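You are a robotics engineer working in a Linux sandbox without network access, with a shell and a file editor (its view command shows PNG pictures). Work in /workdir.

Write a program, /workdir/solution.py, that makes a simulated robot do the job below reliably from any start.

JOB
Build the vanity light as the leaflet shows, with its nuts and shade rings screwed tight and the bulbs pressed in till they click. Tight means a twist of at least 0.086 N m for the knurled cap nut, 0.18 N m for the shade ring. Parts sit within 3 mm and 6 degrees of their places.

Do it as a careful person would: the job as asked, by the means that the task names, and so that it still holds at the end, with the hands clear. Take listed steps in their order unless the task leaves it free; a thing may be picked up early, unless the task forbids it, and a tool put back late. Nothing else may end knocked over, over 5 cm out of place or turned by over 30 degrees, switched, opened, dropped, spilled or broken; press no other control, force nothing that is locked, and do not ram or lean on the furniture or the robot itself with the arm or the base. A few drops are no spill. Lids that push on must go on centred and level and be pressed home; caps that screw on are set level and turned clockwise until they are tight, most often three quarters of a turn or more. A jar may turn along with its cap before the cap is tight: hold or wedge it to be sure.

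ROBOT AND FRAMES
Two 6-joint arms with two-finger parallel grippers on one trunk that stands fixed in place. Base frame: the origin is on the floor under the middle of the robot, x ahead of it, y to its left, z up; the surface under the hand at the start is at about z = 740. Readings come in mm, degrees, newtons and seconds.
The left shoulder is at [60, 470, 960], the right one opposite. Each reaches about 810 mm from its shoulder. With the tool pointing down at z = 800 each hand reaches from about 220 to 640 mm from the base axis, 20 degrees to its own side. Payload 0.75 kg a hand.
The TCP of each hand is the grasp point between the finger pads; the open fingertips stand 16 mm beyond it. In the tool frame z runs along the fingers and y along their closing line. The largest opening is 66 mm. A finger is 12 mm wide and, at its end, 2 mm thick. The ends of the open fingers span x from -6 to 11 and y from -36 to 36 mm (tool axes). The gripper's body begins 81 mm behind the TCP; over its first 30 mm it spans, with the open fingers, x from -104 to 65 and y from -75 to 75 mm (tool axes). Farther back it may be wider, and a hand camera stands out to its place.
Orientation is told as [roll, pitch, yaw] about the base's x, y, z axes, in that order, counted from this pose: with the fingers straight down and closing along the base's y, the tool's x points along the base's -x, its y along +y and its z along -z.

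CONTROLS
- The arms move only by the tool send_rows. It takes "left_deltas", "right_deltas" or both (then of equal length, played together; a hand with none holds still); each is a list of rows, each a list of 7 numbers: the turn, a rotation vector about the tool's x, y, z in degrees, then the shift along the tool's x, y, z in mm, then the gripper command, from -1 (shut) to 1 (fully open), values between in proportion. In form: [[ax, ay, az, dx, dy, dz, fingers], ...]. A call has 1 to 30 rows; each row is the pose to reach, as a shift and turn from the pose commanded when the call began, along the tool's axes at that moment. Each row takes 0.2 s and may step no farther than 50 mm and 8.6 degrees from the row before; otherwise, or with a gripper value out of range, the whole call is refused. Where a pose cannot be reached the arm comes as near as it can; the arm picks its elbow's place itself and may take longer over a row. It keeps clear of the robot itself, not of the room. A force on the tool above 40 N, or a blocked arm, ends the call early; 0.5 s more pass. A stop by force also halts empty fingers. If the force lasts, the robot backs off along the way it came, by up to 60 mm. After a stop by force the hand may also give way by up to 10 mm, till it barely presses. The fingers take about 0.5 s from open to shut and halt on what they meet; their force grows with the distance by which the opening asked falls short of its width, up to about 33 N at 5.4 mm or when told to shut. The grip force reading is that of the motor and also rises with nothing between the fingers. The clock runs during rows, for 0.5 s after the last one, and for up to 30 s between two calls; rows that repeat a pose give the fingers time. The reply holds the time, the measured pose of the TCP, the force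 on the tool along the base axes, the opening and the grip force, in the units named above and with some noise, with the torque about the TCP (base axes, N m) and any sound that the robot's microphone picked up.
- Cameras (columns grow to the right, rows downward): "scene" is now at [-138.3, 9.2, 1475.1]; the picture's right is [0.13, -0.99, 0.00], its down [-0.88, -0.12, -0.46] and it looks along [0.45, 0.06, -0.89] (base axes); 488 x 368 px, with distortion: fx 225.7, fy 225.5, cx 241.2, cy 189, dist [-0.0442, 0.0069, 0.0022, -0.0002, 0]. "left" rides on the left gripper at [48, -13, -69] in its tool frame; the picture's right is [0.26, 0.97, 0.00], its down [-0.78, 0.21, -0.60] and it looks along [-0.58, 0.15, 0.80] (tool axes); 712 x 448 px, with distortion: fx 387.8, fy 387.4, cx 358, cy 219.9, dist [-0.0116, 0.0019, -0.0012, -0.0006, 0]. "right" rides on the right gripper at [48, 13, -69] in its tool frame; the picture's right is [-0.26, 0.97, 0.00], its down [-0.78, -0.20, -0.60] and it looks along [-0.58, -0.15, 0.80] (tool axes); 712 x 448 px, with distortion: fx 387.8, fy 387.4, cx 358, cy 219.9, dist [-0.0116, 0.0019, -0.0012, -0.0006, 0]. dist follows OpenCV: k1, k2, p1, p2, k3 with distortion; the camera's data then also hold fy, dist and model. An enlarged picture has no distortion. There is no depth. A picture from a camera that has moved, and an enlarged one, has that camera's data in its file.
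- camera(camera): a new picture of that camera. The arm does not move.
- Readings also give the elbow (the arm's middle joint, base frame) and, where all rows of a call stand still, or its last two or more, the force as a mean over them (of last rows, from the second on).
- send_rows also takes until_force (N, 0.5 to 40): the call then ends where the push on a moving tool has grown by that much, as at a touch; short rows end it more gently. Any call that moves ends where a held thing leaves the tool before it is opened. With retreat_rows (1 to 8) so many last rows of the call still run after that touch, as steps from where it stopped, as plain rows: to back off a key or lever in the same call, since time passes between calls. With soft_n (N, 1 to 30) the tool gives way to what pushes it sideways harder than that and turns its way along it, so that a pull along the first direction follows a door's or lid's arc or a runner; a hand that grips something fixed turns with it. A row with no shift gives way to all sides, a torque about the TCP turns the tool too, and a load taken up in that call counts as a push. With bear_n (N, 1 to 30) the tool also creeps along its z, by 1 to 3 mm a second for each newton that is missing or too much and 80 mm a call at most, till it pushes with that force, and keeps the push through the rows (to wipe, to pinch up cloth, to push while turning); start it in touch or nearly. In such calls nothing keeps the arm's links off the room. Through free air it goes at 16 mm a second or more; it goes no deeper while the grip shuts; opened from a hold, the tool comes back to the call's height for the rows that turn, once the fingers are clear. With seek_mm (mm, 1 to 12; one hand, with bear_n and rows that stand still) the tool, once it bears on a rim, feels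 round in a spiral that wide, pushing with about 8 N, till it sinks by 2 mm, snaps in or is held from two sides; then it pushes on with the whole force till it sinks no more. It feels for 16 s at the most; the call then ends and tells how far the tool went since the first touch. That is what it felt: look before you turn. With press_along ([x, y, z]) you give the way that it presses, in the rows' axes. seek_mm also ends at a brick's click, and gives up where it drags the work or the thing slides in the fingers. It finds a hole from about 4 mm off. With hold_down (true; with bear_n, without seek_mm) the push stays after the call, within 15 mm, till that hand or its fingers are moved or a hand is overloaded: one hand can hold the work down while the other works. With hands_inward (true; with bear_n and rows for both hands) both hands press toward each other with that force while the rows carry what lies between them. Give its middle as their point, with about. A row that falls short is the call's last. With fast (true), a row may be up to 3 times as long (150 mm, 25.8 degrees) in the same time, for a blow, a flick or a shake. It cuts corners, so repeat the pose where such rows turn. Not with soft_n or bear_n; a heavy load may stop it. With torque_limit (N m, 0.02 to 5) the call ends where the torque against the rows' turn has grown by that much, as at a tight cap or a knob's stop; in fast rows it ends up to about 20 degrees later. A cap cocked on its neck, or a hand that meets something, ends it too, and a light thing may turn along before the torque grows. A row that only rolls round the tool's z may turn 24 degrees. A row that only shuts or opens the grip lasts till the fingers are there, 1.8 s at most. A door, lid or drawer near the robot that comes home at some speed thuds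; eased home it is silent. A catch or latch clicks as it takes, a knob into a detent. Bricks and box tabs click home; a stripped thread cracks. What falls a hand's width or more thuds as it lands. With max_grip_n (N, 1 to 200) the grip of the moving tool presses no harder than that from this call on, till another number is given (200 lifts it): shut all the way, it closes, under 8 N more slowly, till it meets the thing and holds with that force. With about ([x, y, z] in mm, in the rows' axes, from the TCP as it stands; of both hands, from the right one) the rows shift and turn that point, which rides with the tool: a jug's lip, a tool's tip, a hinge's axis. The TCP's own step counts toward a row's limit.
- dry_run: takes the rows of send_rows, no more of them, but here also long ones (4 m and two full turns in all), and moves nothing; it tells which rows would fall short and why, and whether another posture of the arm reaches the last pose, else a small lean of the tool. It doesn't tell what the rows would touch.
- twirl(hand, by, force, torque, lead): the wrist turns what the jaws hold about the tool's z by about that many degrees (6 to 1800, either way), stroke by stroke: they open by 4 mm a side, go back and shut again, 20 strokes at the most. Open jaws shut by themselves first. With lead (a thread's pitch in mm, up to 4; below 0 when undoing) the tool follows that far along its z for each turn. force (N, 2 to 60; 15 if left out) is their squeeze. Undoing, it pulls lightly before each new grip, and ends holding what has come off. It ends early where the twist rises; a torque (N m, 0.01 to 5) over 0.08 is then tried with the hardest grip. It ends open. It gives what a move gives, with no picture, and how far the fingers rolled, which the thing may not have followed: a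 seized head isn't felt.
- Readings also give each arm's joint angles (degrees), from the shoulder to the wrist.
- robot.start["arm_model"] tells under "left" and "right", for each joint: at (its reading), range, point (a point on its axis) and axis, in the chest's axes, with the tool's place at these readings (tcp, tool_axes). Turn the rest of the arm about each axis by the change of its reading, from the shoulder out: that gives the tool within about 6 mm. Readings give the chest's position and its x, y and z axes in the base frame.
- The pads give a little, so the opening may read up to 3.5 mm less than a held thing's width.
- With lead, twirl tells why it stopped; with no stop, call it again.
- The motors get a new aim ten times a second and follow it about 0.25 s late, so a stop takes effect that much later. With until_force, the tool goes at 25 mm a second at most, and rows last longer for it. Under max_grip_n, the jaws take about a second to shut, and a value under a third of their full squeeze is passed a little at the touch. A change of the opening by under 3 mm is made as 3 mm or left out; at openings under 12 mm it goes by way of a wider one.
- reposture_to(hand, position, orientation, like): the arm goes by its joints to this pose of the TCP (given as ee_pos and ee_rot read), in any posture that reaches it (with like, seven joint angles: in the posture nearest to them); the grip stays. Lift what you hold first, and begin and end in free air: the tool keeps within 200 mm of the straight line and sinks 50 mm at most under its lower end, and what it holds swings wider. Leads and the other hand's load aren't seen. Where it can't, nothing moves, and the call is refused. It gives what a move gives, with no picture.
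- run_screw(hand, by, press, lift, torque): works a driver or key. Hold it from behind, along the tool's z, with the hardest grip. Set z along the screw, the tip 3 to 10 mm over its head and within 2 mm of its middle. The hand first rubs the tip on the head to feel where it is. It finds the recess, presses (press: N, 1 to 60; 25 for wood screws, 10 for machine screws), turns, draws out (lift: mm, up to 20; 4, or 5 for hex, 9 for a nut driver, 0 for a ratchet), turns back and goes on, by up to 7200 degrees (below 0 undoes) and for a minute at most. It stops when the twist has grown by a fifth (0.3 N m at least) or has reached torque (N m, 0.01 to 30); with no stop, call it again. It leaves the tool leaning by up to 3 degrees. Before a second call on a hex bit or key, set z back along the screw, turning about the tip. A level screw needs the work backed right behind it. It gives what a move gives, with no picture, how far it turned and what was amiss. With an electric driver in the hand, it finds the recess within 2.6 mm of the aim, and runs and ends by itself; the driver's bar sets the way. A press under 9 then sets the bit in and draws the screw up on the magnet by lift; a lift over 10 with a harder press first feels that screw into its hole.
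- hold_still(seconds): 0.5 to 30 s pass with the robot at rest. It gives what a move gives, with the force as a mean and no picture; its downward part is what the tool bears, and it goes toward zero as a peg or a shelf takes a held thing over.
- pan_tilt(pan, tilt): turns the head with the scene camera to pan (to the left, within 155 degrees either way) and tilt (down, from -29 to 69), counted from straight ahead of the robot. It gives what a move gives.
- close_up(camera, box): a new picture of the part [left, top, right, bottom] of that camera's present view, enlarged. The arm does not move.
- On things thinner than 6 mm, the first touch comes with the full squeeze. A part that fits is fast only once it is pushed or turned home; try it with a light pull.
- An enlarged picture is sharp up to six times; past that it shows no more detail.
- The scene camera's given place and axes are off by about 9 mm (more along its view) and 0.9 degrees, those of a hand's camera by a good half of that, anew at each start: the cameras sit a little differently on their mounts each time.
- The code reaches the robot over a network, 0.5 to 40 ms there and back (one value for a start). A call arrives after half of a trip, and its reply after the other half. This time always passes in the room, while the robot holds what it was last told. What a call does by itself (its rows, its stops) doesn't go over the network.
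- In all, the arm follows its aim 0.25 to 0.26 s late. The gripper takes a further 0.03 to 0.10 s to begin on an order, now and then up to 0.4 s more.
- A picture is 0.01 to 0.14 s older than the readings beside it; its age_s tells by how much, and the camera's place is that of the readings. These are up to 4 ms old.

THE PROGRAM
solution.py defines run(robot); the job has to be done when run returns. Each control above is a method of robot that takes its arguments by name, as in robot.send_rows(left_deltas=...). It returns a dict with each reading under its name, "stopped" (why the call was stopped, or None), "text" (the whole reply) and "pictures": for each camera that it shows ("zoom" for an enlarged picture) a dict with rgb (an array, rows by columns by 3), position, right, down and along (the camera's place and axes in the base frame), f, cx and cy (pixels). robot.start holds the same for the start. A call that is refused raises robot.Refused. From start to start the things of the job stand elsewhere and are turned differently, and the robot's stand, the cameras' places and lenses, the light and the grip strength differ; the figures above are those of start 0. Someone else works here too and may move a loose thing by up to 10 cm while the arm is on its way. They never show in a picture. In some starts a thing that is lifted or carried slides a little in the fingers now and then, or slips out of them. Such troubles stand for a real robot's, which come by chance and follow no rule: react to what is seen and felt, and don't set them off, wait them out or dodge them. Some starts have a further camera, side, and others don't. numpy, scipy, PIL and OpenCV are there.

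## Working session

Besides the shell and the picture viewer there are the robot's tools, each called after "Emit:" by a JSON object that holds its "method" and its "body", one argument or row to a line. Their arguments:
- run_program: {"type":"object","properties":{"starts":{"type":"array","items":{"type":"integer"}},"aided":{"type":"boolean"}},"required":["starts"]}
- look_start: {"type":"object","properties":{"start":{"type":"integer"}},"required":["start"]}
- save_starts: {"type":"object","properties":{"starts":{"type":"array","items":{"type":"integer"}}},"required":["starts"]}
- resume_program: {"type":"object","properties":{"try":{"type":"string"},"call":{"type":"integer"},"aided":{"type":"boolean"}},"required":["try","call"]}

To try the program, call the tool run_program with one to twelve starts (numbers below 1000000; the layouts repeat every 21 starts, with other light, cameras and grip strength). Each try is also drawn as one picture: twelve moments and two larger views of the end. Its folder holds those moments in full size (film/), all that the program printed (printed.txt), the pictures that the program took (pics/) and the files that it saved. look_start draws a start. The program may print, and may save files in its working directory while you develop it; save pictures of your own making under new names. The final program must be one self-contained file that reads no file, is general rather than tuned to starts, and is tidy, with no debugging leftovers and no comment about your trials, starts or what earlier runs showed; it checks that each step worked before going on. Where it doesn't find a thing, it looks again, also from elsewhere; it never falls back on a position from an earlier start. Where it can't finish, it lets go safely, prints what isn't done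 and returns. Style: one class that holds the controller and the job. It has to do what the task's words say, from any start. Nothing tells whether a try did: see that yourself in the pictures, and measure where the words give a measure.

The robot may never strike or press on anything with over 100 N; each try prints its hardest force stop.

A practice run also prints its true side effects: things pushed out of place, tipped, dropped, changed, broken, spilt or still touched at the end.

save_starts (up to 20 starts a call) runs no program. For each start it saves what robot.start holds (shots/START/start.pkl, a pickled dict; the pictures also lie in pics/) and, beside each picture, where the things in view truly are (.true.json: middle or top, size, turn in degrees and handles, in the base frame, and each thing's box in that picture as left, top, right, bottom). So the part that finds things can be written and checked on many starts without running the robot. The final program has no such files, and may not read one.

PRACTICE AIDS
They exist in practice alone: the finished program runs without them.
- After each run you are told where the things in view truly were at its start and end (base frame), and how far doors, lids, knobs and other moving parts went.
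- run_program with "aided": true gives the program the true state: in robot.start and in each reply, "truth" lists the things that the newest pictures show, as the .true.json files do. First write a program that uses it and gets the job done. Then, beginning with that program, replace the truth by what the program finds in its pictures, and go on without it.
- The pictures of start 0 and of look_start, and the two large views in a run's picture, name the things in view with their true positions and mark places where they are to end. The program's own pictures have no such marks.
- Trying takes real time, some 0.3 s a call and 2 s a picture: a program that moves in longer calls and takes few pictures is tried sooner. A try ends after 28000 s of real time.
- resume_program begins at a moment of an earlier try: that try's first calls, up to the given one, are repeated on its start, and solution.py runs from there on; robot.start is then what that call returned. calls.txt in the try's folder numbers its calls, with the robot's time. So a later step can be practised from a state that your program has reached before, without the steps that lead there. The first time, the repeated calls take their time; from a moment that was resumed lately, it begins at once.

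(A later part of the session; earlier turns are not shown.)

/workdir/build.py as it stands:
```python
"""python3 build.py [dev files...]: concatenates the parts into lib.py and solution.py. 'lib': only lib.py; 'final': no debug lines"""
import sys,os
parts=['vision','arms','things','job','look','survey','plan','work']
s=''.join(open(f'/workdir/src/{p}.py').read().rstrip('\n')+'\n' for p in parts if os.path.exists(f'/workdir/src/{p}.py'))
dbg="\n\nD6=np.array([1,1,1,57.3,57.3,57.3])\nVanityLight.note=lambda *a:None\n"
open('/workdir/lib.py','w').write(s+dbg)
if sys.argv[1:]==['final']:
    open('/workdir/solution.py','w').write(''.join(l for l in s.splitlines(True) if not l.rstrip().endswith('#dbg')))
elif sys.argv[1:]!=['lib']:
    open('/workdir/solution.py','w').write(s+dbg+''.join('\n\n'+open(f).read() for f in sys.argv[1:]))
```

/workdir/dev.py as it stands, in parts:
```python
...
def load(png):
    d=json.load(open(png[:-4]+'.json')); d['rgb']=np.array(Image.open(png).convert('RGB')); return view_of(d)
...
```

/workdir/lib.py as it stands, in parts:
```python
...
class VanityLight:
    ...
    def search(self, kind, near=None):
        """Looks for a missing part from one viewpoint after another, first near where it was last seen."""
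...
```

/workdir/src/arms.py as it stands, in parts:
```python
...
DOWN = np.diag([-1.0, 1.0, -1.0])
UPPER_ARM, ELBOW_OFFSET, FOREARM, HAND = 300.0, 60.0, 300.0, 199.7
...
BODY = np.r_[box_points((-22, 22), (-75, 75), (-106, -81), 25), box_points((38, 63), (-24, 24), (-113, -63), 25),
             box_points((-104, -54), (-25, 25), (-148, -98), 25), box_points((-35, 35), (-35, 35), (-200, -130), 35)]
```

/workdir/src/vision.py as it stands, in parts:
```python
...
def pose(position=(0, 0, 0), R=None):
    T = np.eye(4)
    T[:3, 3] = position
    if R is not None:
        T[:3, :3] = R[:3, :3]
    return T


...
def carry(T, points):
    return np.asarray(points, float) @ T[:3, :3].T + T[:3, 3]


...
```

```bash
cd /workdir && cat g5.py; ls runs | tail -30; cat nt.sh; cat rp.py
```

```text
import os
class Dev(VanityLight):
    def tr(self,tag,arm,c=None):
        tips=carry(self.tool(arm),[4,0,16]); c=tips if c is None else c
        L=[t for t in self.robot.__dict__.get('truth',[]) if 'gasket' in t['name']]
        t=min(L,key=lambda t:np.linalg.norm((c-t['centre'])[:2])) if L else dict(centre=None,tilt=None)
        self.note('  %s tips %s gap %.1f F %.1f'%(tag,tips.round(1),arm.gap,self.reply[arm.name+'_grasp_force']),t['centre'],'t',t['tilt'])
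        return t
    def take(self,arm,part,how,h):
        bearing=math.atan2(*(part.T[:3,3]-arm.shoulder)[1::-1])
        P=pose(part.T[:3,3],spins(2,bearing)); grip=across(h,[5],(4.2,16))[0].T
        self.fly(arm,P@grip@pose([0,0,-60]),63)
        P=self.sight_part(arm,part,P); P[2,3]=(P[2,3]-1+(757 if h<-1 else 749))/2; P=pose(P[:3,3],spins(2,bearing))
        T=P@grip
        self.go(arm,T@pose([0,0,-32]),T,pace=0.5,free=False); self.settle(arm,T,[3,0,16],1.5,tries=2)
        if self.tool(arm)[2,3]-T[2,3]>1.0: self.go(arm,shifted(T,-UP),pace=0.2,free=False)
        self.tr('down',arm)
        ask,force={'A':(47.5,200),'D':(46,200),'B':(0,200),'C':(0,1)}[how]
        self.grip(arm,ask,max_grip_n=force,free=False); self.follow((arm,[(None,None)]*3),free=False); self.tr('shut',arm)
        held=inverse(self.tool(arm))@P; held[1,3]=0; T=self.tool(arm)
        for z in (9,24):
            self.go(arm,shifted(T,UP*z),pace=0.05 if z<10 else 0.2,free=False); t=self.tr('lift %d'%z,arm)
        if how=='B':
            self.grip(arm,0,max_grip_n=1,free=False); self.tr('eased',arm)
            self.follow((arm,[(None,None)]*8),free=False); t=self.tr('eased2',arm)
        self.snap(arm); t=self.tr('seen',arm)
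        if t['centre'][2]<765: self.grip(arm,60,max_grip_n=200,free=False); part.T=pose(np.array(t['centre'])-[0,0,2]+self.off); raise Hitch('LOST')
        arm.held=Record(part=part,T=held,early=False,misses=0,doubted=False)
    def feel_loads(self): pass
    def main(self):
        self.note(str({k:v for k,v in os.environ.items() if 'THREAD' in k}))
        t0=time.process_time(); self.survey(); self.note('cpu',time.process_time()-t0)
        arm=self.arms[0]; num=int(os.getcwd().split('start')[-1]); how='ABCDAB'[num%6]
        if num==26: self.map_body(arm)
        for part,slot in zip(sorted(self.loose('gasket'),key=lambda p:p.T[1,3]),[s for s in self.slots if s.kind=='gasket']):
          try:
            self.note('TRIAL',how); self.off=np.zeros(3)
            self.take(arm,part,how,-4)
            if slot.y>=0:
                goal=pose(carry(self.fixture,[-92,60+slot.y,0])*[1,1,0]+[0,0,749]); goal=self.way_down(arm).goal
                self.fly(arm,shifted(goal,UP*25)@inverse(arm.held.T)); self.tr('carried',arm)
                self.go(arm,shifted(goal,UP*4)@inverse(arm.held.T),pace=0.3,free=False); arm.held=None
                self.grip(arm,60,max_grip_n=200,free=False); self.let_go(arm,60); part.T=goal; self.tr('laid',arm,goal[:3,3])
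                self.note('FROM MAT'); self.take(arm,part,how,0)
            spun=pose(R=spins(2,math.atan2(*(carry(self.fixture,[0,slot.y,0])-arm.shoulder)[1::-1])))
            at=lambda z:self.fixture@pose([0,slot.y,z],spun)@inverse(arm.held.T)
            self.fly(arm,self.lookout(arm,at(88),slot)); view=self.snap(arm); self.tr('over',arm)
            self.sight_load(view); self.sight_fixture(view)
            hover=at(88); self.go(arm,shifted(hover,UP*12),hover,pace=0.6); self.settle(arm,hover,arm.held.T[:3,3],1.0); self.tr('hover',arm)
            for z in (76,66):
                self.go(arm,at(z),pace=0.12,free=False); self.note('  at',(inverse(self.fixture)@self.pose_of(part))[:3,3],self.reply['left_force']); self.tr('low',arm)
            self.snap(arm)
            arm.held=None; self.grip(arm,60,max_grip_n=200,free=False); self.tr('open',arm)
            part.T,part.slot,slot.part,slot.done=pose([0,slot.y,34]),slot,part,True
            self.let_go(arm,arm.opening); self.snap(arm); self.tr('END',arm,carry(self.fixture,[0,slot.y,0]))
          except Hitch as e:
            self.note('HITCH',e); arm.held=None; self.grip(arm,60,max_grip_n=200,free=False)
    def map_body(self,arm):
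        out=[]
        for lean in (0,27,50):
          for spin in (0,2.5):
            for z in (765,860):
              for x in (240,270,300,330):
                P=[]
                for y in range(150,-260,-25):
                    p=np.array([x,y,z]); b=math.atan2(*(p-arm.shoulder)[1::-1]); T=pose(p,spins(2,b)@spins(1,-math.radians(lean))@spins(2,spin)@DOWN)
                    q,d=backward(shifted(T,-arm.shoulder))
                    if d<595: P.append((T,q))
                back=inverse(shifted(forward(arm.aim),arm.shoulder))
                rows=[[*np.degrees(rotvec(back@T)),*(back@T)[:3,3],1] for T,_ in P]
                try: out.append((lean,spin,z,x,P,self.robot.r.dry_run(left_deltas=rows)['text']))
                except self.robot.Refused as e: out.append((lean,spin,z,x,P,'REFUSED '+str(e)))
        pickle.dump(out,open('body.pkl','wb'))
016_start4
016_start6
016_start9
017_start1
017_start10
017_start4
017_start7
018_start1
018_start10
018_start4
018_start6
018_start7
019_start21
019_start22
019_start23
019_start24
019_start25
019_start26
019_start27
019_start28
019_start29
019_start30
019_start31
019_start32
020_start22
020_start23
020_start24
020_start25
020_start26
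020_start27
#!/bin/bash
# nt.sh run [from] [to]: compact notes
awk -v a=${2:-29} -v b=${3:-99999} '/^\[/{n=substr($1,2)+0} n>=a&&n<=b&&/^\[/' /workdir/runs/$1/notes.txt | grep -v 'KEPT\|  stock' | sed 's/  */ /g; s/\[ /[/g; s/ \]/]/g' | cut -c1-${W:-170}
"""dev: replay of logged runs with lib.py"""
import pickle,json,glob,os,sys,time
from lib import *
from PIL import Image
np.set_printoptions(precision=2,suppress=True,linewidth=200)
D6=np.array([1,1,1,57.3,57.3,57.3])
def fill(r): return {**r,'pictures':{c:{**p,'rgb':np.array(Image.open(p['file']).convert('RGB'))} for c,p in r['pictures'].items()}}
class Replay:
    class Refused(Exception): pass
    def __init__(self,run):
        self.run=run; s,self.log=pickle.load(open(f'/workdir/runs/{run}/log.pkl','rb')); self.n=0
        files=sorted(glob.glob(f'/workdir/runs/{run}/pics/*.png'),key=lambda f:int(os.path.basename(f).split('_')[0]))
        for c,p in s['pictures'].items(): p['file']=[f for f in files if f.endswith(f'_{c}.png')][0]
        files=[f for f in files if f not in [p['file'] for p in s['pictures'].values()]]
        self.start=fill(s)
        for l in self.log:
            for c,p in l[2]['pictures'].items():
                while not files[0].endswith(f'_{c}.png'): files.pop(0)
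                p['file']=files.pop(0)
    def __getattr__(self,name):
        def call(**k):
            n,kk,r,st=self.log[self.n]; self.n+=1
            assert n==name,(self.n,n,name)
            return fill(r)
        return call
def views(run):
    """job and all views of a run, by call number"""
    R=Replay(run); job=VanityLight(R); V={}
    for i,(n,k,r,st) in enumerate(R.log):
        if 'time_s' in r: job.take_readings(r)
        if n in('camera','close_up') and k['camera'] in('left','right'):
            R.n=i; arm=job.arms[k['camera']=='right']; V[i+1]=job.snap(arm,k.get('box')); V[i+1].zoom=n=='close_up'; V[i+1].n=i+1
    T={}
    for r in [R.start]+[l[2] for l in R.log]:
        for t in r.get('truth',[]): T[(t['name'],tuple(np.round(np.array(t['centre'])/4)))]=t
    return job,V,list(T.values())
def fixture_of(truth):
    g=np.mean([t['centre'] for t in truth if 'gasket' in t['name']],0); return pose([g[0]-130,g[1]-125,749])
def draw(view,solids,screens=(),scale=1,col=(0,255,0),img=None,spacing=4):
    if img is None: img=cv2.resize(view.rgb,None,fx=scale,fy=scale,interpolation=cv2.INTER_CUBIC)
    if solids:
        e=edges_of(view,solids,list(screens)+getattr(view,'screens',[]),spacing)
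        for u in e.uv:
            p=np.round((u+0.5)*scale-0.5).astype(int); cv2.circle(img,tuple(map(int,p)),1 if scale>1.5 else 0,col,-1)
    return img
def crop(view,img,X,size,scale=1):
    u=((project(view,np.array(X,float))+.5)*scale).astype(int); p=np.pad(img,((size,size),(size,size),(0,0))); u=np.clip(u,0,np.array(img.shape[1::-1]))
    return p[u[1]+size//2:u[1]+size//2+size,u[0]+size//2:u[0]+size//2+size]
def save(img,name='/workdir/m1.png'): Image.fromarray(img).save(name)
def grid(imgs,cols):
    h=max(i.shape[0] for i in imgs);w=max(i.shape[1] for i in imgs);rows=(len(imgs)+cols-1)//cols
    M=np.zeros((rows*h,cols*w,3),np.uint8)
    for k,i in enumerate(imgs): M[k//cols*h:k//cols*h+i.shape[0],k%cols*w:k%cols*w+i.shape[1]]=i
    return M
def state(run,n,cls=None):
    """the job as it was after call n, with a robot that replays the log from there"""
    R=Replay(run); R.n=n; cls=cls or VanityLight; job=cls.__new__(cls); vars(job).update(pickle.load(open(f'/workdir/runs/{run}/state_{n}.pkl','rb'))); job.robot=R; job.reply=R.log[n-1][2]; job.note=print
    return job
def view_at(job,n):
    """the view of call n (1-based)"""
    R=job.robot
    for l in R.log[:n]:
        if 'time_s' in l[2]: last=l[2]
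    job.take_readings(last); R.n=n-1; k=R.log[n-1][1]; return job.snap(job.arms[k['camera']=='right'],k.get('box'))
```

```bash
cd /workdir && for s in 22 23 24; do echo "== $s"; W=150 ./nt.sh 020_start$s 30 | grep -v 'settle\|calib\|part 0\|UNSURE' | cut -c1-150 | head -75; done
```

```text
== 22
[30 10.1] mount 0.81
[30 10.1] mount 0.78
[30 10.1] fixture hidden
[30 10.1] fixture hidden
[30 10.1] fixture hidden
[30 10.1] cpu 22.45884657
[30 10.1] TRIAL A
[33 36.9] fixture hidden
[33 36.9] HITCH the gasket is not where it was
[34 38.3] TRIAL A
[38 41.0] fixture hidden
[39 42.5] down tips [581.1 268.8 752.1] gap 63.0 F 0.0 [573.0, 275.0, 759.0] t 0
[41 44.3] shut tips [581.4 268.9 751.3] gap 49.7 F 17.9 [573.0, 275.0, 760.0] t 2
[42 45.9] lift 9 tips [579.9 269.3 752.3] gap 49.7 F 17.5 [572.0, 275.0, 761.0] t 5
[43 48.0] STOPPED send_rows stopped in row 3 (left hand): the held thing left the tool; the commanded pose is now the measured one
[43 48.0] lift 24 tips [580.5 268.1 775.4] gap 47.5 F 0.1 [573.0, 275.0, 759.0] t 0
[44 48.0] seen tips [580.5 268.1 775.4] gap 47.5 F 0.1 [573.0, 275.0, 759.0] t 0
[45 49.4] HITCH LOST
[46 50.1] TRIAL A
[50 52.8] fixture hidden
[52 55.0] down tips [581.6 350.1 752.4] gap 60.5 F 0.0 [573.0, 355.0, 759.0] t 0
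[54 57.3] shut tips [581.7 350.4 751.8] gap 50.0 F 18.6 [573.0, 355.0, 759.0] t 1
[55 59.2] STOPPED send_rows stopped in row 5 (left hand): the held thing left the tool; the commanded pose is now the measured one
[55 59.2] lift 9 tips [579.8 351. 758.] gap 49.7 F 13.9 [573.0, 356.0, 760.0] t 3
[56 60.7] STOPPED send_rows stopped in row 3 (left hand): the held thing left the tool; the commanded pose is now the measured one
[56 60.7] lift 24 tips [586.6 348.8 787.4] gap 47.9 F 0.1 [579.0, 352.0, 761.0] t 21
[57 60.7] seen tips [586.6 348.8 787.4] gap 47.9 F 0.1 [579.0, 352.0, 761.0] t 21
[58 61.7] HITCH LOST
[59 62.4] real seconds 287
== 23
[30 10.4] mount 0.88
[30 10.4] mount 0.81
[30 10.4] fixture hidden
[30 10.4] fixture hidden
[30 10.4] fixture hidden
[30 10.4] cpu 25.479772746000002
[30 10.4] TRIAL B
[33 40.3] fixture hidden
[35 42.4] down tips [572.5 247.6 749.1] gap 63.1 F 0.1 [573.0, 245.0, 759.0] t 0
[37 45.0] shut tips [573.4 247.3 749.2] gap 47.3 F 32.2 [574.0, 244.0, 763.0] t 9
[38 47.1] lift 9 tips [571.2 249. 752.3] gap 41.7 F 32.3 [574.0, 245.0, 764.0] t 4
[39 48.3] lift 24 tips [570.2 248.6 753.8] gap 40.7 F 28.7 [573.0, 245.0, 766.0] t 4
[40 49.0] eased tips [574.1 246.6 774.4] gap 40.3 F 1.2 [576.0, 242.0, 787.0] t 7
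[41 51.2] eased2 tips [574.6 246.1 775.5] gap 40.4 F 1.4 [576.0, 242.0, 788.0] t 7
[42 51.2] seen tips [574.6 246.1 775.5] gap 40.4 F 1.4 [576.0, 242.0, 788.0] t 7
[44 53.0] over tips [415.3 96.3 851.6] gap 40.4 F 2.2 [415.0, 92.0, 864.0] t 6
[44 53.0] load 0.70 n255 [-1.85 -0.97 -3.39 3.98 -1.64 3.29] at [3.45 -0.97 4.46] gap 40.4
[48 57.3] hover tips [445.1 65.9 821.8] gap 40.4 F 1.5 [443.0, 60.0, 834.0] t 2
[49 58.3] at [-0.84 -140.28 77.34] [3.3, -2.9, 3.8]
[49 58.3] low tips [445.1 65.6 815.] gap 44.7 F 15.2 [443.0, 60.0, 828.0] t 6
[50 59.4] at [-0.63 -139.08 64.15] [1.4, -4.3, 3.4]
[50 59.4] low tips [445.3 66.8 801.9] gap 47.8 F 3.2 [444.0, 61.0, 815.0] t 6
[52 60.2] open tips [445.4 66.9 800.4] gap 59.8 F 0.1 [443.0, 61.0, 785.0] t 0
[54 61.5] END tips [434.4 72.1 855.7] gap 59.8 F 0.1 [443.0, 61.0, 785.0] t 0
[54 61.5] TRIAL B
[56 63.5] fixture hidden
[59 66.3] down tips [572.7 330.2 749.8] gap 62.8 F 0.1 [573.0, 325.0, 759.0] t 0
[61 68.9] shut tips [572.8 329.6 749.5] gap 48.5 F 31.8 [573.0, 326.0, 762.0] t 7
[62 71.0] lift 9 tips [572.9 328.4 754.1] gap 41.0 F 30.9 [574.0, 325.0, 767.0] t 10
[63 72.6] lift 24 tips [569.1 330.6 755.8] gap 39.5 F 32.2 [577.0, 325.0, 781.0] t 32
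[64 74.0] eased tips [574.2 328. 773.8] gap 38.2 F 0.7 [581.0, 322.0, 796.0] t 29
[65 76.2] eased2 tips [574.7 327.9 774.9] gap 38.2 F 1.1 [581.0, 322.0, 797.0] t 29
[66 76.2] seen tips [574.7 327.9 774.9] gap 38.2 F 1.1 [581.0, 322.0, 797.0] t 29
[67 78.0] carried tips [412.1 478.5 764.9] gap 38.2 F 1.0 [420.0, 474.0, 787.0] t 30
[70 81.2] laid tips [418.3 482.1 808.9] gap 60.1 F 0.0 [416.0, 477.0, 751.0] t 0
[70 81.2] FROM MAT
[72 82.2] fixture hidden
[74 84.3] down tips [413.3 478.3 749.4] gap 63.1 F 0.1 [416.0, 477.0, 751.0] t 0
[76 86.5] shut tips [413.9 481.1 749.4] gap 24.2 F 31.9 [418.0, 479.0, 751.0] t 1
[77 88.1] lift 9 tips [411.7 481.3 756.7] gap 24.2 F 32.7 [416.0, 479.0, 759.0] t 1
[78 89.2] lift 24 tips [415.5 481.3 773.4] gap 24.2 F 32.1 [420.0, 479.0, 775.0] t 1
[79 90.6] eased tips [416.2 481.6 774.5] gap 32.8 F 5.0 [421.0, 479.0, 776.0] t 1
[80 92.8] eased2 tips [416.2 481.2 775.] gap 35.6 F 3.2 [421.0, 479.0, 777.0] t 1
[81 92.8] seen tips [416.2 481.2 775.] gap 35.6 F 3.2 [421.0, 479.0, 777.0] t 1
[83 95.3] over tips [442.8 200.2 864.1] gap 35.9 F 3.7 [444.0, 195.0, 866.0] t 2
[83 95.3] load 0.68 n223 [-3.19 0.25 2.21 -2.46 -7.4 -0.21] at [0.22 0.25 17.93] gap 35.9
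[87 98.7] hover tips [440. 206. 835.6] gap 35.9 F 3.9 [441.0, 202.0, 836.0] t 8
[88 100.1] at [0.1 0.57 76.34] [2.6, -1.9, 4.8]
[88 100.1] low tips [440.3 205.3 828.] gap 36.1 F 2.9 [442.0, 201.0, 831.0] t 2
[89 101.3] at [0.72 -0.12 69.21] [1.5, -1.5, 5.9]
[89 101.3] low tips [440.9 204.6 820.9] gap 36.1 F 3.3 [442.0, 201.0, 831.0] t 0
[91 102.3] open tips [441. 204.9 817.4] gap 60.2 F 0.2 [441.0, 201.0, 823.0] t 18
[93 103.6] END tips [453.8 198.6 877.] gap 60.2 F 0.1 [440.0, 201.0, 785.0] t 0
[93 103.6] TRIAL B
[95 105.4] fixture hidden
[96 106.7] down tips [569.4 410.5 752.9] gap 63.2 F 0.0 [569.0, 407.0, 759.0] t 0
[98 109.3] shut tips [569.4 409.5 752.3] gap 49.4 F 32.2 [569.0, 406.0, 759.0] t 2
[99 110.8] lift 9 tips [567.6 409.5 755.1] gap 49.3 F 31.9 [568.0, 406.0, 762.0] t 6
[100 112.7] STOPPED send_rows stopped in row 3 (left hand): the held thing left the tool; the commanded pose is now the measured one
[100 112.7] lift 24 tips [569.4 408.5 779.] gap 0.0 F 25.0 [568.0, 392.0, 760.0] t 23
[101 113.5] eased tips [569.4 408.4 779.] gap 0.0 F 25.1 [568.0, 393.0, 760.0] t 23
[102 115.6] eased2 tips [569.2 408.5 778.8] gap 0.0 F 25.3 [568.0, 393.0, 760.0] t 23
[103 115.6] seen tips [569.2 408.5 778.8] gap 0.0 F 25.3 [568.0, 393.0, 760.0] t 23
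[104 116.8] HITCH LOST
[105 117.5] real seconds 436
== 24
[30 9.0] mount 0.82
[30 9.0] mount 0.74
[30 9.0] fixture hidden
[30 9.0] fixture hidden
[30 9.0] cpu 24.054355097
[30 9.0] TRIAL A
[33 37.7] fixture hidden
[34 39.2] > send_rows left hand out of reach, approached as far as the arm can: row 3 (row 3: joint 2 at its end (1 is at the shoulder); short by 7.0 
[34 39.2] REFUSED send_rows row 1 steps farther than a row can; nothing moved
[34 39.2] Traceback (most recent call last):
[34 39.2] real seconds 229
```

```bash
cd /workdir && for s in 25 26 27; do echo "== $s"; W=150 ./nt.sh 020_start$s 31 | grep -v 'settle\|calib\|part 0\|UNSURE\|hidden\|STOPPED' | cut -c1-130 | head -70; done
```

```text
== 25
[35 40.8] > send_rows left hand out of reach, approached as far as the arm can: row 1 (row 1: joint 2 at its end (1 is at the shou
[36 41.6] down tips [574.1 203.2 750.6] gap 63.0 F 0.1 [573.0, 195.0, 759.0] t 0
[38 44.2] shut tips [575.3 203.5 752.8] gap 48.4 F 29.3 [574.0, 196.0, 762.0] t 2
[39 45.8] lift 9 tips [569.9 204.7 756.2] gap 38.5 F 23.7 [573.0, 195.0, 765.0] t 0
[40 47.2] lift 24 tips [568.7 205.3 756.3] gap 37.6 F 27.6 [572.0, 196.0, 765.0] t 0
[41 48.4] eased tips [570.4 210.7 760.1] gap 38.3 F 2.7 [574.0, 201.0, 767.0] t 3
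[42 50.6] eased2 tips [570.4 210.7 760.3] gap 38.4 F 3.1 [574.0, 201.0, 767.0] t 3
[43 50.6] seen tips [570.4 210.7 760.3] gap 38.4 F 3.1 [574.0, 201.0, 767.0] t 3
[47 54.6] over tips [426.3 28.3 857.9] gap 38.1 F 2.3 [426.0, 15.0, 865.0] t 2
[47 54.6] load 0.66 n256 [-6.05 0.04 -0.85 -1.68 -3.87 1.24] at [-6.77 0.04 10.35] gap 38.1
[51 58.5] hover tips [395. 72.8 804.6] gap 38.1 F 2.9 [400.0, 62.0, 813.0] t 39
[52 62.1] at [-16.18 -124.3 71.31] [-3.6, 4.5, 2.3]
[52 62.1] low tips [422.3 35.3 816.3] gap 38.1 F 1.8 [428.0, 25.0, 825.0] t 41
[53 63.7] at [-12.86 -123. 55.23] [2.0, -2.7, -0.7]
[53 63.7] low tips [425.6 36.5 800.2] gap 42.3 F 0.9 [432.0, 25.0, 812.0] t 82
[55 65.2] open tips [424.7 37.9 796.4] gap 60.3 F 0.1 [429.0, 29.0, 808.0] t 92
[57 66.5] END tips [408.7 59.6 848.3] gap 60.3 F 0.1 [430.0, 28.0, 808.0] t 90
[57 66.5] TRIAL B
[62 71.6] down tips [575.3 275.4 752.9] gap 63.3 F 0.1 [573.0, 275.0, 759.0] t 0
[64 74.2] shut tips [574.7 276.1 751.1] gap 49.6 F 29.2 [573.0, 275.0, 760.0] t 2
[65 75.7] lift 9 tips [573.3 276.1 752.9] gap 49.6 F 29.2 [571.0, 275.0, 761.0] t 3
[66 76.9] lift 24 tips [574.4 276.5 760.7] gap 49.6 F 28.4 [573.0, 275.0, 769.0] t 23
[67 77.6] eased tips [577.4 274.9 778.3] gap 40.3 F 1.9 [577.0, 273.0, 783.0] t 20
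[68 79.8] eased2 tips [577.3 274.8 778.7] gap 40.3 F 2.1 [576.0, 273.0, 784.0] t 20
[69 79.8] seen tips [577.3 274.8 778.7] gap 40.3 F 2.1 [576.0, 273.0, 784.0] t 20
[70 81.6] carried tips [424.4 424.1 769.1] gap 40.3 F 2.1 [423.0, 422.0, 775.0] t 20
[73 85.9] laid tips [432.5 422.3 809.1] gap 60.4 F 0.1 [425.0, 423.0, 751.0] t 0
[73 85.9] FROM MAT
[76 88.4] down tips [428.3 423.5 749.8] gap 60.4 F 0.1 [425.0, 423.0, 751.0] t 0
[78 90.7] shut tips [428. 422.8 749.7] gap 24.2 F 29.5 [427.0, 422.0, 752.0] t 2
[79 92.3] lift 9 tips [426.1 423.3 757.5] gap 24.2 F 29.1 [425.0, 423.0, 760.0] t 2
[80 93.5] lift 24 tips [427.9 423. 773.6] gap 24.2 F 29.3 [427.0, 422.0, 776.0] t 3
[81 94.2] eased tips [428.1 423. 773.8] gap 30.6 F 6.7 [427.0, 422.0, 776.0] t 3
[82 96.4] eased2 tips [429. 423. 774.4] gap 35.6 F 3.0 [427.0, 422.0, 777.0] t 2
[83 96.4] seen tips [429. 423. 774.4] gap 35.6 F 3.0 [428.0, 422.0, 777.0] t 2
[85 98.8] over tips [444.2 148.9 861.] gap 36.2 F 2.9 [443.0, 147.0, 862.0] t 2
[85 98.8] load 0.64 n236 [-1.65 0.06 0.29 1.4 -1.6 -0.74] at [2.16 0.06 16.41] gap 36.2
[87 100.9] hover tips [444.7 151.9 836.4] gap 36.2 F 2.9 [443.0, 150.0, 838.0] t 2
[88 102.6] at [-0.65 0.59 76.8] [0.8, -1.1, 5.7]
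[88 102.6] low tips [444.3 152.3 826.4] gap 36.6 F 3.3 [443.0, 150.0, 831.0] t 0
[89 104.4] at [-0.98 -0.49 64.73] [-2.2, 1.3, 1.5]
[89 104.4] low tips [443.9 151.2 814.3] gap 34.9 F 3.5 [442.0, 149.0, 833.0] t 9
[91 105.6] open tips [443.8 151.1 814.2] gap 60.1 F 0.1 [442.0, 149.0, 824.0] t 25
[93 107.0] END tips [448.7 144.4 874.8] gap 60.1 F 0.1 [442.0, 149.0, 824.0] t 27
[93 107.0] TRIAL B
[96 110.1] down tips [576.2 355. 752.4] gap 63.1 F 0.1 [573.0, 355.0, 759.0] t 0
[98 112.7] shut tips [575.9 355.4 751.8] gap 49.8 F 28.9 [573.0, 355.0, 760.0] t 2
[99 114.3] lift 9 tips [574.3 355.8 753.3] gap 49.8 F 29.1 [572.0, 356.0, 761.0] t 5
[100 115.8] lift 24 tips [577.1 354.7 777.6] gap 28.7 F 14.9 [574.0, 354.0, 779.0] t 28
[101 117.1] eased tips [577. 354.3 778.1] gap 31.8 F 5.6 [575.0, 354.0, 779.0] t 28
[102 119.2] eased2 tips [577.4 354.4 779.] gap 35.4 F 3.7 [575.0, 354.0, 780.0] t 27
[103 119.2] seen tips [577.4 354.4 779.] gap 35.4 F 3.7 [575.0, 354.0, 780.0] t 27
[104 121.0] carried tips [428.6 423.2 769.5] gap 35.8 F 3.2 [426.0, 422.0, 770.0] t 28
[107 125.3] laid tips [433.8 424.2 811.1] gap 59.7 F 0.0 [425.0, 423.0, 751.0] t 0
[107 125.3] FROM MAT
[110 127.7] down tips [428.6 423.4 749.2] gap 62.7 F 0.0 [425.0, 423.0, 751.0] t 0
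[112 130.7] shut tips [428.4 422.4 749.4] gap 24.0 F 28.1 [425.0, 422.0, 752.0] t 0
[113 132.3] lift 9 tips [426.7 422.9 756.6] gap 24.0 F 27.8 [423.0, 423.0, 759.0] t 0
[114 133.4] lift 24 tips [428.9 422.6 772.9] gap 24.0 F 28.7 [425.0, 422.0, 775.0] t 1
[115 134.7] eased tips [429.4 422.5 773.9] gap 32.4 F 5.1 [426.0, 422.0, 776.0] t 1
[116 136.8] eased2 tips [429.9 422.6 774.3] gap 35.5 F 3.7 [427.0, 422.0, 777.0] t 1
[117 136.8] seen tips [429.9 422.6 774.3] gap 35.5 F 3.7 [427.0, 422.0, 777.0] t 1
[119 138.8] over tips [447.3 292.5 862.2] gap 35.7 F 3.3 [444.0, 292.0, 864.0] t 0
[119 138.8] load 0.65 n241 [0.35 0.05 -0. -0.74 -2.04 1.7] at [4.68 0.05 16.03] gap 35.7
[121 140.8] hover tips [446.2 290.9 835.2] gap 35.7 F 3.1 [443.0, 290.0, 837.0] t 2
[122 142.4] at [0.62 140.53 76.98] [-2.1, 1.3, 7.2]
[122 142.4] low tips [447.5 291. 825.9] gap 36.0 F 3.1 [444.0, 291.0, 831.0] t 1
[123 144.1] at [0.63 140.24 66.93] [2.1, -0.7, 4.6]
[123 144.1] low tips [447.5 290.7 815.9] gap 36.3 F 2.0 [444.0, 291.0, 831.0] t 1
[125 145.5] open tips [447.2 291.2 816.] gap 60.1 F 0.0 [443.0, 291.0, 824.0] t 19
== 26
[34 44.2] > send_rows left hand out of reach, approached as far as the arm can: row 3 (row 3: joint 2 at its end (1 is at the shou
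[34 44.2] REFUSED send_rows row 1 steps farther than a row can; nothing moved
[34 44.2] Traceback (most recent call last):
[34 44.2] real seconds 279
== 27
[34 43.5] > send_rows left hand out of reach, approached as far as the arm can: row 3 (row 3: joint 2 at its end (1 is at the shou
[36 45.0] > send_rows left hand out of reach, approached as far as the arm can: row 1 (row 1: joint 2 at its end (1 is at the shou
[36 45.0] down tips [594.2 261.1 752.3] gap 63.1 F 0.1 [623.0, 245.0, 759.0] t 0
[38 47.0] shut tips [594.8 260.5 751.8] gap 46.1 F 0.0 [623.0, 245.0, 759.0] t 0
[39 48.5] lift 9 tips [596.1 260.5 760.4] gap 46.1 F 0.1 [623.0, 245.0, 759.0] t 0
[40 50.0] lift 24 tips [594. 261.4 773.6] gap 46.1 F 0.0 [623.0, 245.0, 759.0] t 0
[41 50.0] seen tips [594. 261.4 773.6] gap 46.1 F 0.0 [623.0, 245.0, 759.0] t 0
[42 51.0] HITCH LOST
[43 51.8] TRIAL D
[51 59.1] down tips [617.5 328.9 748.8] gap 63.1 F 0.0 [623.0, 325.0, 759.0] t 0
[53 61.2] shut tips [617.2 330. 749.] gap 50.0 F 17.2 [623.0, 326.0, 759.0] t 0
[54 62.8] lift 9 tips [633.3 324.5 774.7] gap 44.4 F 0.2 [626.0, 324.0, 773.0] t 26
[55 64.0] lift 24 tips [621.6 329.7 793.2] gap 44.4 F 0.4 [614.0, 329.0, 792.0] t 24
[56 64.0] seen tips [621.6 329.7 793.2] gap 44.4 F 0.4 [614.0, 329.0, 792.0] t 24
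[59 67.9] carried tips [386.8 548.9 766.1] gap 44.4 F 1.1 [381.0, 548.0, 765.0] t 22
[62 71.1] laid tips [393.9 551. 809.2] gap 59.7 F 0.0 [380.0, 550.0, 751.0] t 0
[62 71.1] FROM MAT
[66 74.4] down tips [375.2 551.8 750.] gap 62.7 F 0.2 [380.0, 550.0, 751.0] t 0
[68 76.5] shut tips [373.8 551.7 750.] gap 46.1 F 1.0 [380.0, 550.0, 751.0] t 0
[69 78.0] lift 9 tips [373. 551. 758.1] gap 45.9 F 0.2 [379.0, 550.0, 759.0] t 0
[70 79.2] lift 24 tips [373.7 551.5 773.3] gap 45.9 F 0.9 [379.0, 550.0, 774.0] t 0
[71 79.2] seen tips [373.7 551.5 773.3] gap 45.9 F 0.9 [379.0, 550.0, 774.0] t 0
[73 81.8] over tips [489.7 204. 862.3] gap 45.9 F 0.3 [494.0, 200.0, 864.0] t 0
[73 81.8] load 0.64 n248 [0.55 0.13 1.36 0.37 -5.43 -1.32] at [2.04 0.13 17.7] gap 45.9
[76 84.7] hover tips [490.8 203.8 837.9] gap 45.9 F 1.3 [494.0, 199.0, 838.0] t 5
[77 86.0] at [2.05 -1.29 76.8] [-6.1, 4.2, 1.5]
[77 86.0] low tips [492.4 203.1 827.8] gap 47.4 F 5.8 [496.0, 198.0, 828.0] t 7
[78 87.2] at [1.2 -0.9 70.4] [7.9, -4.5, 13.6]
[78 87.2] low tips [491.5 203.4 821.4] gap 49.0 F 12.0 [495.0, 199.0, 823.0] t 31
[80 88.2] open tips [489.8 204.4 814.3] gap 59.8 F 0.0 [495.0, 199.0, 823.0] t 31
[82 89.5] END tips [499.6 198.4 873.8] gap 59.8 F 0.1 [495.0, 199.0, 823.0] t 31
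[82 89.5] TRIAL D
[85 92.7] down tips [621.7 408.7 752.3] gap 62.9 F 0.0 [624.0, 405.0, 759.0] t 0
[87 94.8] shut tips [621.7 408.6 751.3] gap 49.5 F 14.0 [624.0, 405.0, 760.0] t 3
[88 96.7] lift 9 tips [621.4 408.2 757.5] gap 44.9 F 0.9 [624.0, 404.0, 764.0] t 1
[89 97.9] lift 24 tips [627.1 407.9 789.2] gap 44.9 F 0.1 [630.0, 404.0, 795.0] t 2
[90 97.9] seen tips [627.1 407.9 789.2] gap 44.9 F 0.1 [630.0, 404.0, 795.0] t 2
[93 101.6] carried tips [390.2 547.6 768.3] gap 44.9 F 0.8 [395.0, 545.0, 774.0] t 1
[96 105.1] laid tips [395.1 551. 810.8] gap 60.0 F 0.1 [395.0, 545.0, 751.0] t 0
[96 105.1] FROM MAT
[100 108.2] down tips [393. 547.2 750.] gap 62.7 F 0.0 [395.0, 545.0, 751.0] t 0
[102 110.3] shut tips [391.4 547.1 750.] gap 46.6 F 1.9 [395.0, 545.0, 751.0] t 0
[103 111.8] lift 9 tips [390.5 546.6 758.] gap 46.1 F 0.7 [394.0, 544.0, 759.0] t 0
[104 113.0] lift 24 tips [391.1 546.5 772.9] gap 46.1 F 0.3 [395.0, 544.0, 774.0] t 0
[105 113.0] seen tips [391.1 546.5 772.9] gap 46.1 F 0.3 [395.0, 544.0, 774.0] t 0
[107 115.1] over tips [489.2 343.4 863.4] gap 46.1 F 0.5 [492.0, 339.0, 864.0] t 0
[107 115.1] load 0.64 n248 [-0.22 0.3 1.79 2.46 -6.67 0.5] at [3.45 0.3 18.21] gap 46.1
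[110 117.8] hover tips [490.1 343.1 836.7] gap 46.1 F 0.6 [493.0, 340.0, 838.0] t 7
[111 119.7] at [0.56 140.28 74.37] [-5.5, 1.3, 0.9]
[111 119.7] low tips [491.8 342.8 825.6] gap 49.6 F 16.8 [495.0, 339.0, 826.0] t 5
[112 120.6] at [0.01 140.46 69.19] [-0.9, 0.3, 8.1]
[112 120.6] low tips [491.3 343. 820.5] gap 50.0 F 16.7 [494.0, 340.0, 822.0] t 20
[114 121.6] open tips [490.7 343. 814.6] gap 59.8 F 0.1 [494.0, 340.0, 822.0] t 20
[116 123.0] END tips [501.1 336.3 872.1] gap 59.8 F 0.1 [494.0, 340.0, 822.0] t 20
[116 123.0] real seconds 479
```

```bash
cd /workdir && python3 build.py lib && cat > an60.py <<'E'
from rp import *
out=pickle.load(open('runs/020_start26/body.pkl','rb'))
print(out[0][5][:900]); 
for lean,spin,z,x,P,text in out:
    rows=[int(r) for r in re.findall(r'row (\d+)',text)]
    bad=[r for r in rows]
    s=''
    if P: s='last j1 %.0f y %.0f'%(np.degrees(P[-1][1][0]),P[-1][0][1,3])
    if bad: T,q=P[min(bad)-1]; w=T[:3,3]-HAND*T[:3,2]; s+=' first bad y %.0f j %s wrist %s %s'%(T[1,3],np.degrees(q).round(),w.round(),re.findall(r'row \d+: ([^;)]*)',text)[:1])
    print(lean,spin,z,x,s)
E
python3 an60.py; grep -h "robot's body" runs/019*/notes.txt | cut -c1-330 | head -5
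```

```text
left hand would fall short: row 1, 2, 3, 4, 5, 6, 7, 8, 9, 10 (row 1: the arm would meet the robot's body; short by 29.0 mm and 4.0 degrees; no clear posture reaches the last pose from here; it does with the tool turned by [-13.0, 7.0, 0.0] degrees about the base axes)
0 0 765 240 last j1 -72 y -75 first bad y 150 j [-61.  26. 117.   0.  37.  -0.] wrist [240. 150. 965.] ["the arm would meet the robot's body"]
0 0 765 270 last j1 -69 y -75
0 0 765 300 last j1 -65 y -50
0 0 765 330 last j1 -63 y -50
0 0 860 240 last j1 -72 y -75
0 0 860 270 last j1 -69 y -75
0 0 860 300 last j1 -65 y -50
0 0 860 330 last j1 -63 y -50
0 2.5 765 240 last j1 -72 y -75 first bad y 150 j [ -61.   26.  117.    0.   37. -143.] wrist [240. 150. 965.] ["the arm would meet the robot's body"]
0 2.5 765 270 last j1 -69 y -75
0 2.5 765 300 last j1 -65 y -50
0 2.5 765 330 last j1 -63 y -50
0 2.5 860 240 last j1 -72 y -75
0 2.5 860 270 last j1 -69 y -75
0 2.5 860 300 last j1 -65 y -50
0 2.5 860 330 last j1 -63 y -50
27 0 765 240 last j1 -74 y -175 first bad y 150 j [ -61.   21.  137. -180.    4. -180.] wrist [196. 229. 943.] ["the arm would meet the robot's body"]
27 0 765 270 last j1 -72 y -175
27 0 765 300 last j1 -69 y -150
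27 0 765 330 last j1 -66 y -150
27 0 860 240 last j1 -74 y -175
27 0 860 270 last j1 -72 y -175
27 0 860 300 last j1 -69 y -150
27 0 860 330 last j1 -66 y -150
27 2.5 765 240 last j1 -74 y -175 first bad y 150 j [ -61.   21.  137. -180.    4.   37.] wrist [196. 229. 943.] ["the arm would meet the robot's body"]
27 2.5 765 270 last j1 -72 y -175 first bad y 150 j [ -57.   22.  134. -180.    2.   37.] wrist [220. 226. 943.] ["the arm would meet the robot's body"]
27 2.5 765 300 last j1 -69 y -150
27 2.5 765 330 last j1 -66 y -150
27 2.5 860 240 last j1 -74 y -175
27 2.5 860 270 last j1 -72 y -175
27 2.5 860 300 last j1 -69 y -150
27 2.5 860 330 last j1 -66 y -150
50 0 765 240 last j1 -76 y -250 first bad y 150 j [ -61.   29.  148.  180.   47. -180.] wrist [165. 283. 893.] ["the arm can't take that pose from this posture"]
50 0 765 270 last j1 -73 y -225 first bad y 150 j [ -57.   29.  145. -180.   44.  180.] wrist [186. 278. 893.] ["the arm can't take that pose from this posture"]
50 0 765 300 last j1 -71 y -225 first bad y 150 j [-53.  30. 141. 180.  41. 180.] wrist [208. 272. 893.] ["the arm can't take that pose from this posture"]
50 0 765 330 last j1 -68 y -200 first bad y 150 j [ -50.   31.  138.  180.   38. -180.] wrist [231. 267. 893.] ["the arm can't take that pose from this posture"]
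50 0 860 240 last j1 -76 y -250 first bad y 150 j [ -61.    3.  150.  180.   23. -180.] wrist [165. 283. 988.] ["the arm can't take that pose from this posture"]
50 0 860 270 last j1 -73 y -225 first bad y 150 j [ -57.    5.  146. -180.   22. -180.] wrist [186. 278. 988.] ["the arm can't take that pose from this posture"]
50 0 860 300 last j1 -71 y -225 first bad y 150 j [-53.   8. 143. 180.  20. 180.] wrist [208. 272. 988.] ["the arm can't take that pose from this posture"]
50 0 860 330 last j1 -69 y -225 first bad y 150 j [ -50.   10.  139.  180.   19. -180.] wrist [231. 267. 988.] ["the arm can't take that pose from this posture"]
50 2.5 765 240 last j1 -76 y -250 first bad y 150 j [-61.  29. 148. 180.  47.  37.] wrist [165. 283. 893.] ["the arm would meet the robot's body"]
50 2.5 765 270 last j1 -73 y -225 first bad y 150 j [ -57.   29.  145. -180.   44.   37.] wrist [186. 278. 893.] ["the arm would meet the robot's body"]
50 2.5 765 300 last j1 -71 y -225 first bad y 150 j [-53.  30. 141. 180.  41.  37.] wrist [208. 272. 893.] ['joint 4 at its end (1 is at the shoulder']
50 2.5 765 330 last j1 -68 y -200 first bad y 150 j [-50.  31. 138. 180.  38.  37.] wrist [231. 267. 893.] ['joint 4 at its end (1 is at the shoulder']
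50 2.5 860 240 last j1 -76 y -250 first bad y -250 j [ -76.   63.   38.   -0.   29. -143.] wrist [ 203. -102.  988.] ['joint 4 at its end (1 is at the shoulder']
50 2.5 860 270 last j1 -73 y -225
50 2.5 860 300 last j1 -71 y -225 first bad y -225 j [ -71.   60.   43.    0.   27. -143.] wrist [250. -80. 988.] ['joint 4 at its end (1 is at the shoulder']
50 2.5 860 330 last j1 -69 y -225 first bad y -225 j [ -69.   64.   35.   -0.   31. -143.] wrist [275. -82. 988.] ['joint 4 at its end (1 is at the shoulder']
[181 294.9]    > send_rows left hand out of reach, approached as far as the arm can: row 2 (row 2: the arm would meet the robot's body; short by 12.0 mm and 0.0 degrees)
```

```bash
cd /workdir && for s in 21 22 23 24 25 26 27 28 29 30 31 32; do echo "== $s: $(grep -c . runs/019_start$s/notes.txt) $(grep -h 'HITCH' runs/019_start$s/notes.txt | sed 's/.*HITCH //' | cut -c1-45 | sort | uniq -c | sort -rn | head -6 | sed 's/  */ /g' | tr '\n' ';')"; done; W=200 ./nt.sh 019_start21 30 45 | head -20
```

```text
== 21: 118  29 row 1 steps farther than a row can; nothing m; 1 the controller broke the call off; the robot ;
== 22: 647  4 the gasket slipped out of the fingers; 2 the gasket is stuck on its socket; 1 the nut lies otherwise in the fingers;
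== 23: 309  13 the cup is stuck on its socket; 2 the fingers missed the cup;
== 24: 1313  6 a gasket was not found; 3 the gasket slipped out of the fingers; 2 the nut lies otherwise in the fingers; 2 the gasket lies otherwise in the fingers; 2 the gasket is not where it was; 2 no gasket can be reached;
== 25: 117  29 row 1 steps farther than a row can; nothing m; 1 the controller broke the call off; the robot ;
== 26: 117  29 row 1 steps farther than a row can; nothing m; 1 the controller broke the call off; the robot ;
== 27: 117  29 row 1 steps farther than a row can; nothing m; 1 the controller broke the call off; the robot ;
== 28: 117  29 row 1 steps farther than a row can; nothing m; 1 the controller broke the call off; the robot ;
== 29: 1347  14 a ring was not found; 6 the gasket is stuck on its socket; 5 the shade did not go onto its post; 1 the shade is stuck on its socket; 1 the shade is not where it was; 1 the ring is not where it was;
== 30: 871  9 a gasket was not found; 3 the gasket is stuck on its socket; 2 the gasket is not where it was; 1 the fingers missed the gasket;
== 31: 859  12 the shade is stuck on its socket; 4 the gasket is stuck on its socket; 3 a gasket was not found; 2 the shade did not go onto its post; 2 the gasket slipped out of the fingers; 2 the gasket is not where it was;
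== 32: 1178  11 a nut was not found; 4 the fingers missed the nut on its post;
[30 10.4] mount 0.81
[30 10.4] mount 0.78
[30 10.4] calib 0.80 n403 chi 3 [18.57 17.25 -2.43 -2.79 3. 0.] fixture [28.15 27.37 0.38]
[30 10.4] calib 0.80 n185 chi 3 [-4.77 -9.49 -0.83 1.48 2.43 1.63] fixture [0. -3.26 0.41]
[30 10.4] calib 0.73 n106 chi 0 [2.02 1.08 1.91 -0.16 0.05 0.05] fixture [0.52 0.58 -0.21]
[30 10.4] fixture hidden
[30 10.4] fixture hidden
[30 10.4] fixture hidden
[30 10.4] PICK bar left cost 0.6 grip 0 [329.32 152.54 751.99] lean 1 d 413 q456 [-3. 43. 39.] to 0.0
[30 10.4] REFUSED send_rows the controller broke the call off; the robot may have moved
[30 10.4] HITCH the controller broke the call off; the robot may have moved
[30 10.4] PICK bar left cost 0.6 grip 0 [329.32 152.54 751.99] lean 1 d 413 q456 [-3. 43. 39.] to 0.0
[30 10.4] REFUSED send_rows row 1 steps farther than a row can; nothing moved
[30 10.4] HITCH row 1 steps farther than a row can; nothing moved
[30 10.4] PICK bar left cost 0.6 grip 0 [329.32 152.54 751.99] lean 1 d 413 q456 [-3. 43. 39.] to 0.0
[30 10.4] REFUSED send_rows row 1 steps farther than a row can; nothing moved
[30 10.4] HITCH row 1 steps farther than a row can; nothing moved
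[30 10.4] PICK bar left cost 0.6 grip 0 [329.32 152.54 751.99] lean 1 d 413 q456 [-3. 43. 39.] to 0.0
[30 10.4] REFUSED send_rows row 1 steps farther than a row can; nothing moved
[30 10.4] HITCH row 1 steps farther than a row can; nothing moved
```

```bash
cd /workdir && grep -n "robot's body" runs/019*/notes.txt | cut -c1-60; W=170 ./nt.sh 019_start23 165 200 | grep -v settle | head -30; python3 - <<'E'
from rp import *
s,log=pickle.load(open('runs/019_start23/log.pkl','rb'))
for n in (179,180,181,182):
    l=log[n-1]; print(n,l[0],l[2].get('left_ee_pos'),l[2].get('left_ee_rot'),l[2].get('left_joint angles'),l[2].get('left_elbow'))
E
```

```text
runs/019_start23/notes.txt:159:[181 294.9]    > send_rows le
[165 275.5] grip 16.6 [-1.77 0.51 43.47] twist 0.049 turned 2057
[166 279.4] STOPPED send_rows stopped in row 14 (left hand): the torque grew by the amount asked; the commanded pose is now the measured one
[166 279.4] grip 16.6 [-0.91 0.2 43.27] twist -0.050 turned 2189
[172 284.2] calib 0.80 n247 chi 1 [-1.58 0.11 -0.04 0.22 0.07 -0.38] fixture [-0.95 0.13 -0.37]
[172 284.2] POST nut -70.0 left lean 0 d 515 q456 [-0. 63. -25.]
[174 286.7] grip 16.5 [4.1 -1.41 43.3] twist 0.022 turned 2189
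[175 287.4] grip 16.5 [4.11 -1.67 43.3] twist 0.210 turned 2189
[176 288.2] grip 16.5 [3.88 -1.94 43.3] twist 0.230 turned 2189
[178 290.6] PICK cup left cost 3.2 grip 5 [301.37 -110.43 750.48] lean 27 d 535 q456 [18. 37. 142.] to 140.0
[180 293.8] fixture hidden
[180 293.8] part 0.88 0.88 n192 [5.44 -0.4 -0.61] axis [-0.01 0.01 1.] z 749.9
[181 294.9] > send_rows left hand out of reach, approached as far as the arm can: row 2 (row 2: the arm would meet the robot's body; short by 12.0 mm and 0.0 degrees)
[184 297.5] gap 0.0 high 15.5
[186 300.0] HITCH the fingers missed the cup
[186 300.0] PICK cup left cost 4.9 grip 4 [306.81 -110.83 749.87] lean 21 d 556 q456 [-2. 45. 1.] to -140.0
[188 302.9] fixture hidden
[188 302.9] part 0.83 0.83 n195 [0.71 0.06 0.26] axis [0. 0.01 1.] z 750.1
[192 307.1] gap 0.0 high 14.7
[194 309.6] HITCH the fingers missed the cup
[194 309.6] PICK cup right cost 5.3 grip 7 [343.45 -220.69 748.91] lean 35 d 502 q456 [-1. 87. -5.] to -140.0
[199 316.3] fixture hidden
[199 316.3] part 0.77 0.77 n218 [-2.02 -2.71 2.77] axis [0. 0.01 1.] z 751.7
179 send_rows [269.1, -87.2, 825.5] [1.1, 27.0, 134.5] [73.2, 42.2, 0.0, 75.3, -18.0, 39.0, -140.9] [130.9, 234.9, 1142.1]
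180 camera None None None None
181 send_rows [286.6, -98.6, 787.9] [2.2, 28.7, 134.9] [71.7, 48.2, 0.0, 72.4, -19.0, 33.8, -140.6] [143.0, 220.1, 1115.8]
182 send_rows [288.0, -99.0, 787.2] [2.2, 28.8, 135.0] [71.5, 48.4, 0.0, 72.1, -19.0, 33.8, -140.6] [143.9, 219.9, 1114.0]
```

```bash
cd /workdir && cat > an61.py <<'E'
from rp import *
out=pickle.load(open('runs/020_start26/body.pkl','rb'))
ok=[];bad=[]
for lean,spin,z,x,P,text in out:
    if 'body' in text:
        m=re.search(r'short: row ([\d, ]+)',text); rows=[int(v) for v in m.group(1).split(',')]
        print(lean,spin,z,x,len(P),rows,re.findall(r'short by [^;]*',text))
        if lean<50:
            bad.append(carry(P[0][0],BODY))
    elif 'fall short' not in text:
        ok+=[carry(T,BODY) for T,q in P]
A=np.concatenate(ok)
for z in range(780,1040,20):
    m=(A[:,2]>z)&(A[:,2]<=z+20)
    print(z,[int(A[m&(A[:,1]>y)&(A[:,1]<=y+50),0].min(initial=999)) for y in range(-200,300,50)])
T=pose([288,-99,787.2],Rotation.from_euler('xyz',[2.2,28.8,135],degrees=True).as_matrix()@DOWN); bad.append(carry(T,BODY))
for B in bad: print(B[np.argsort(B[:,0])[:4]].round().tolist())
E
python3 an61.py
```

```text
0 0 765 240 10 [1, 2, 3, 4, 5, 6, 7, 8, 9, 10] ['short by 29.0 mm and 4.0 degrees']
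0 2.5 765 240 10 [1, 2, 3, 4, 5, 6, 7, 8, 9, 10] ['short by 28.0 mm and 8.0 degrees']
27 0 765 240 14 [1, 2, 3, 4, 5, 6, 7, 8, 9, 10, 11, 12, 13, 14] ['short by 47.0 mm and 7.0 degrees']
27 2.5 765 240 14 [1, 2, 3, 4, 5, 6, 7, 8, 9, 10, 11, 12, 13, 14] ['short by 53.0 mm and 15.0 degrees']
27 2.5 765 270 14 [1, 2, 3, 4, 5, 6, 7, 8, 9, 10, 11, 12, 13] ['short by 19.0 mm and 6.0 degrees']
50 2.5 765 240 17 [1, 2, 3, 4, 5, 6, 7, 8, 9, 10, 11, 12, 13, 14, 15, 16, 17] ['short by 67.0 mm and 20.0 degrees']
50 2.5 765 270 16 [1, 2, 3, 4, 5, 6, 7, 8, 9, 10, 11, 12, 13, 14, 15, 16] ['short by 53.0 mm and 16.0 degrees']
780 [999, 220, 219, 217, 214, 212, 209, 205, 203, 999]
800 [999, 216, 214, 213, 211, 208, 203, 199, 197, 253]
820 [187, 180, 180, 178, 178, 177, 176, 176, 190, 231]
840 [183, 177, 176, 175, 173, 171, 170, 170, 203, 229]
860 [186, 184, 183, 181, 179, 176, 172, 169, 174, 213]
880 [176, 175, 173, 172, 170, 168, 165, 161, 159, 208]
900 [171, 152, 151, 150, 149, 148, 146, 146, 153, 192]
920 [157, 152, 151, 150, 149, 148, 147, 144, 148, 177]
940 [163, 149, 148, 146, 145, 144, 142, 140, 165, 167]
960 [160, 159, 159, 159, 159, 159, 160, 165, 162, 155]
980 [198, 198, 176, 174, 170, 166, 162, 156, 147, 185]
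1000 [210, 174, 173, 171, 169, 167, 165, 163, 171, 167]
1020 [216, 194, 173, 171, 168, 165, 159, 155, 149, 180]
[[164.0, 132.0, 846.0], [164.0, 132.0, 871.0], [175.0, 113.0, 846.0], [175.0, 113.0, 871.0]]
[[163.0, 138.0, 871.0], [163.0, 138.0, 846.0], [166.0, 160.0, 846.0], [166.0, 160.0, 871.0]]
[[141.0, 172.0, 849.0], [147.0, 162.0, 827.0], [150.0, 239.0, 927.0], [151.0, 155.0, 859.0]]
[[141.0, 177.0, 847.0], [144.0, 197.0, 839.0], [146.0, 167.0, 825.0], [148.0, 217.0, 831.0]]
[[169.0, 170.0, 847.0], [171.0, 191.0, 839.0], [174.0, 211.0, 831.0], [175.0, 161.0, 825.0]]
[[159.0, 3.0, 868.0], [167.0, -7.0, 846.0], [175.0, -13.0, 880.0], [175.0, -16.0, 824.0]]
```

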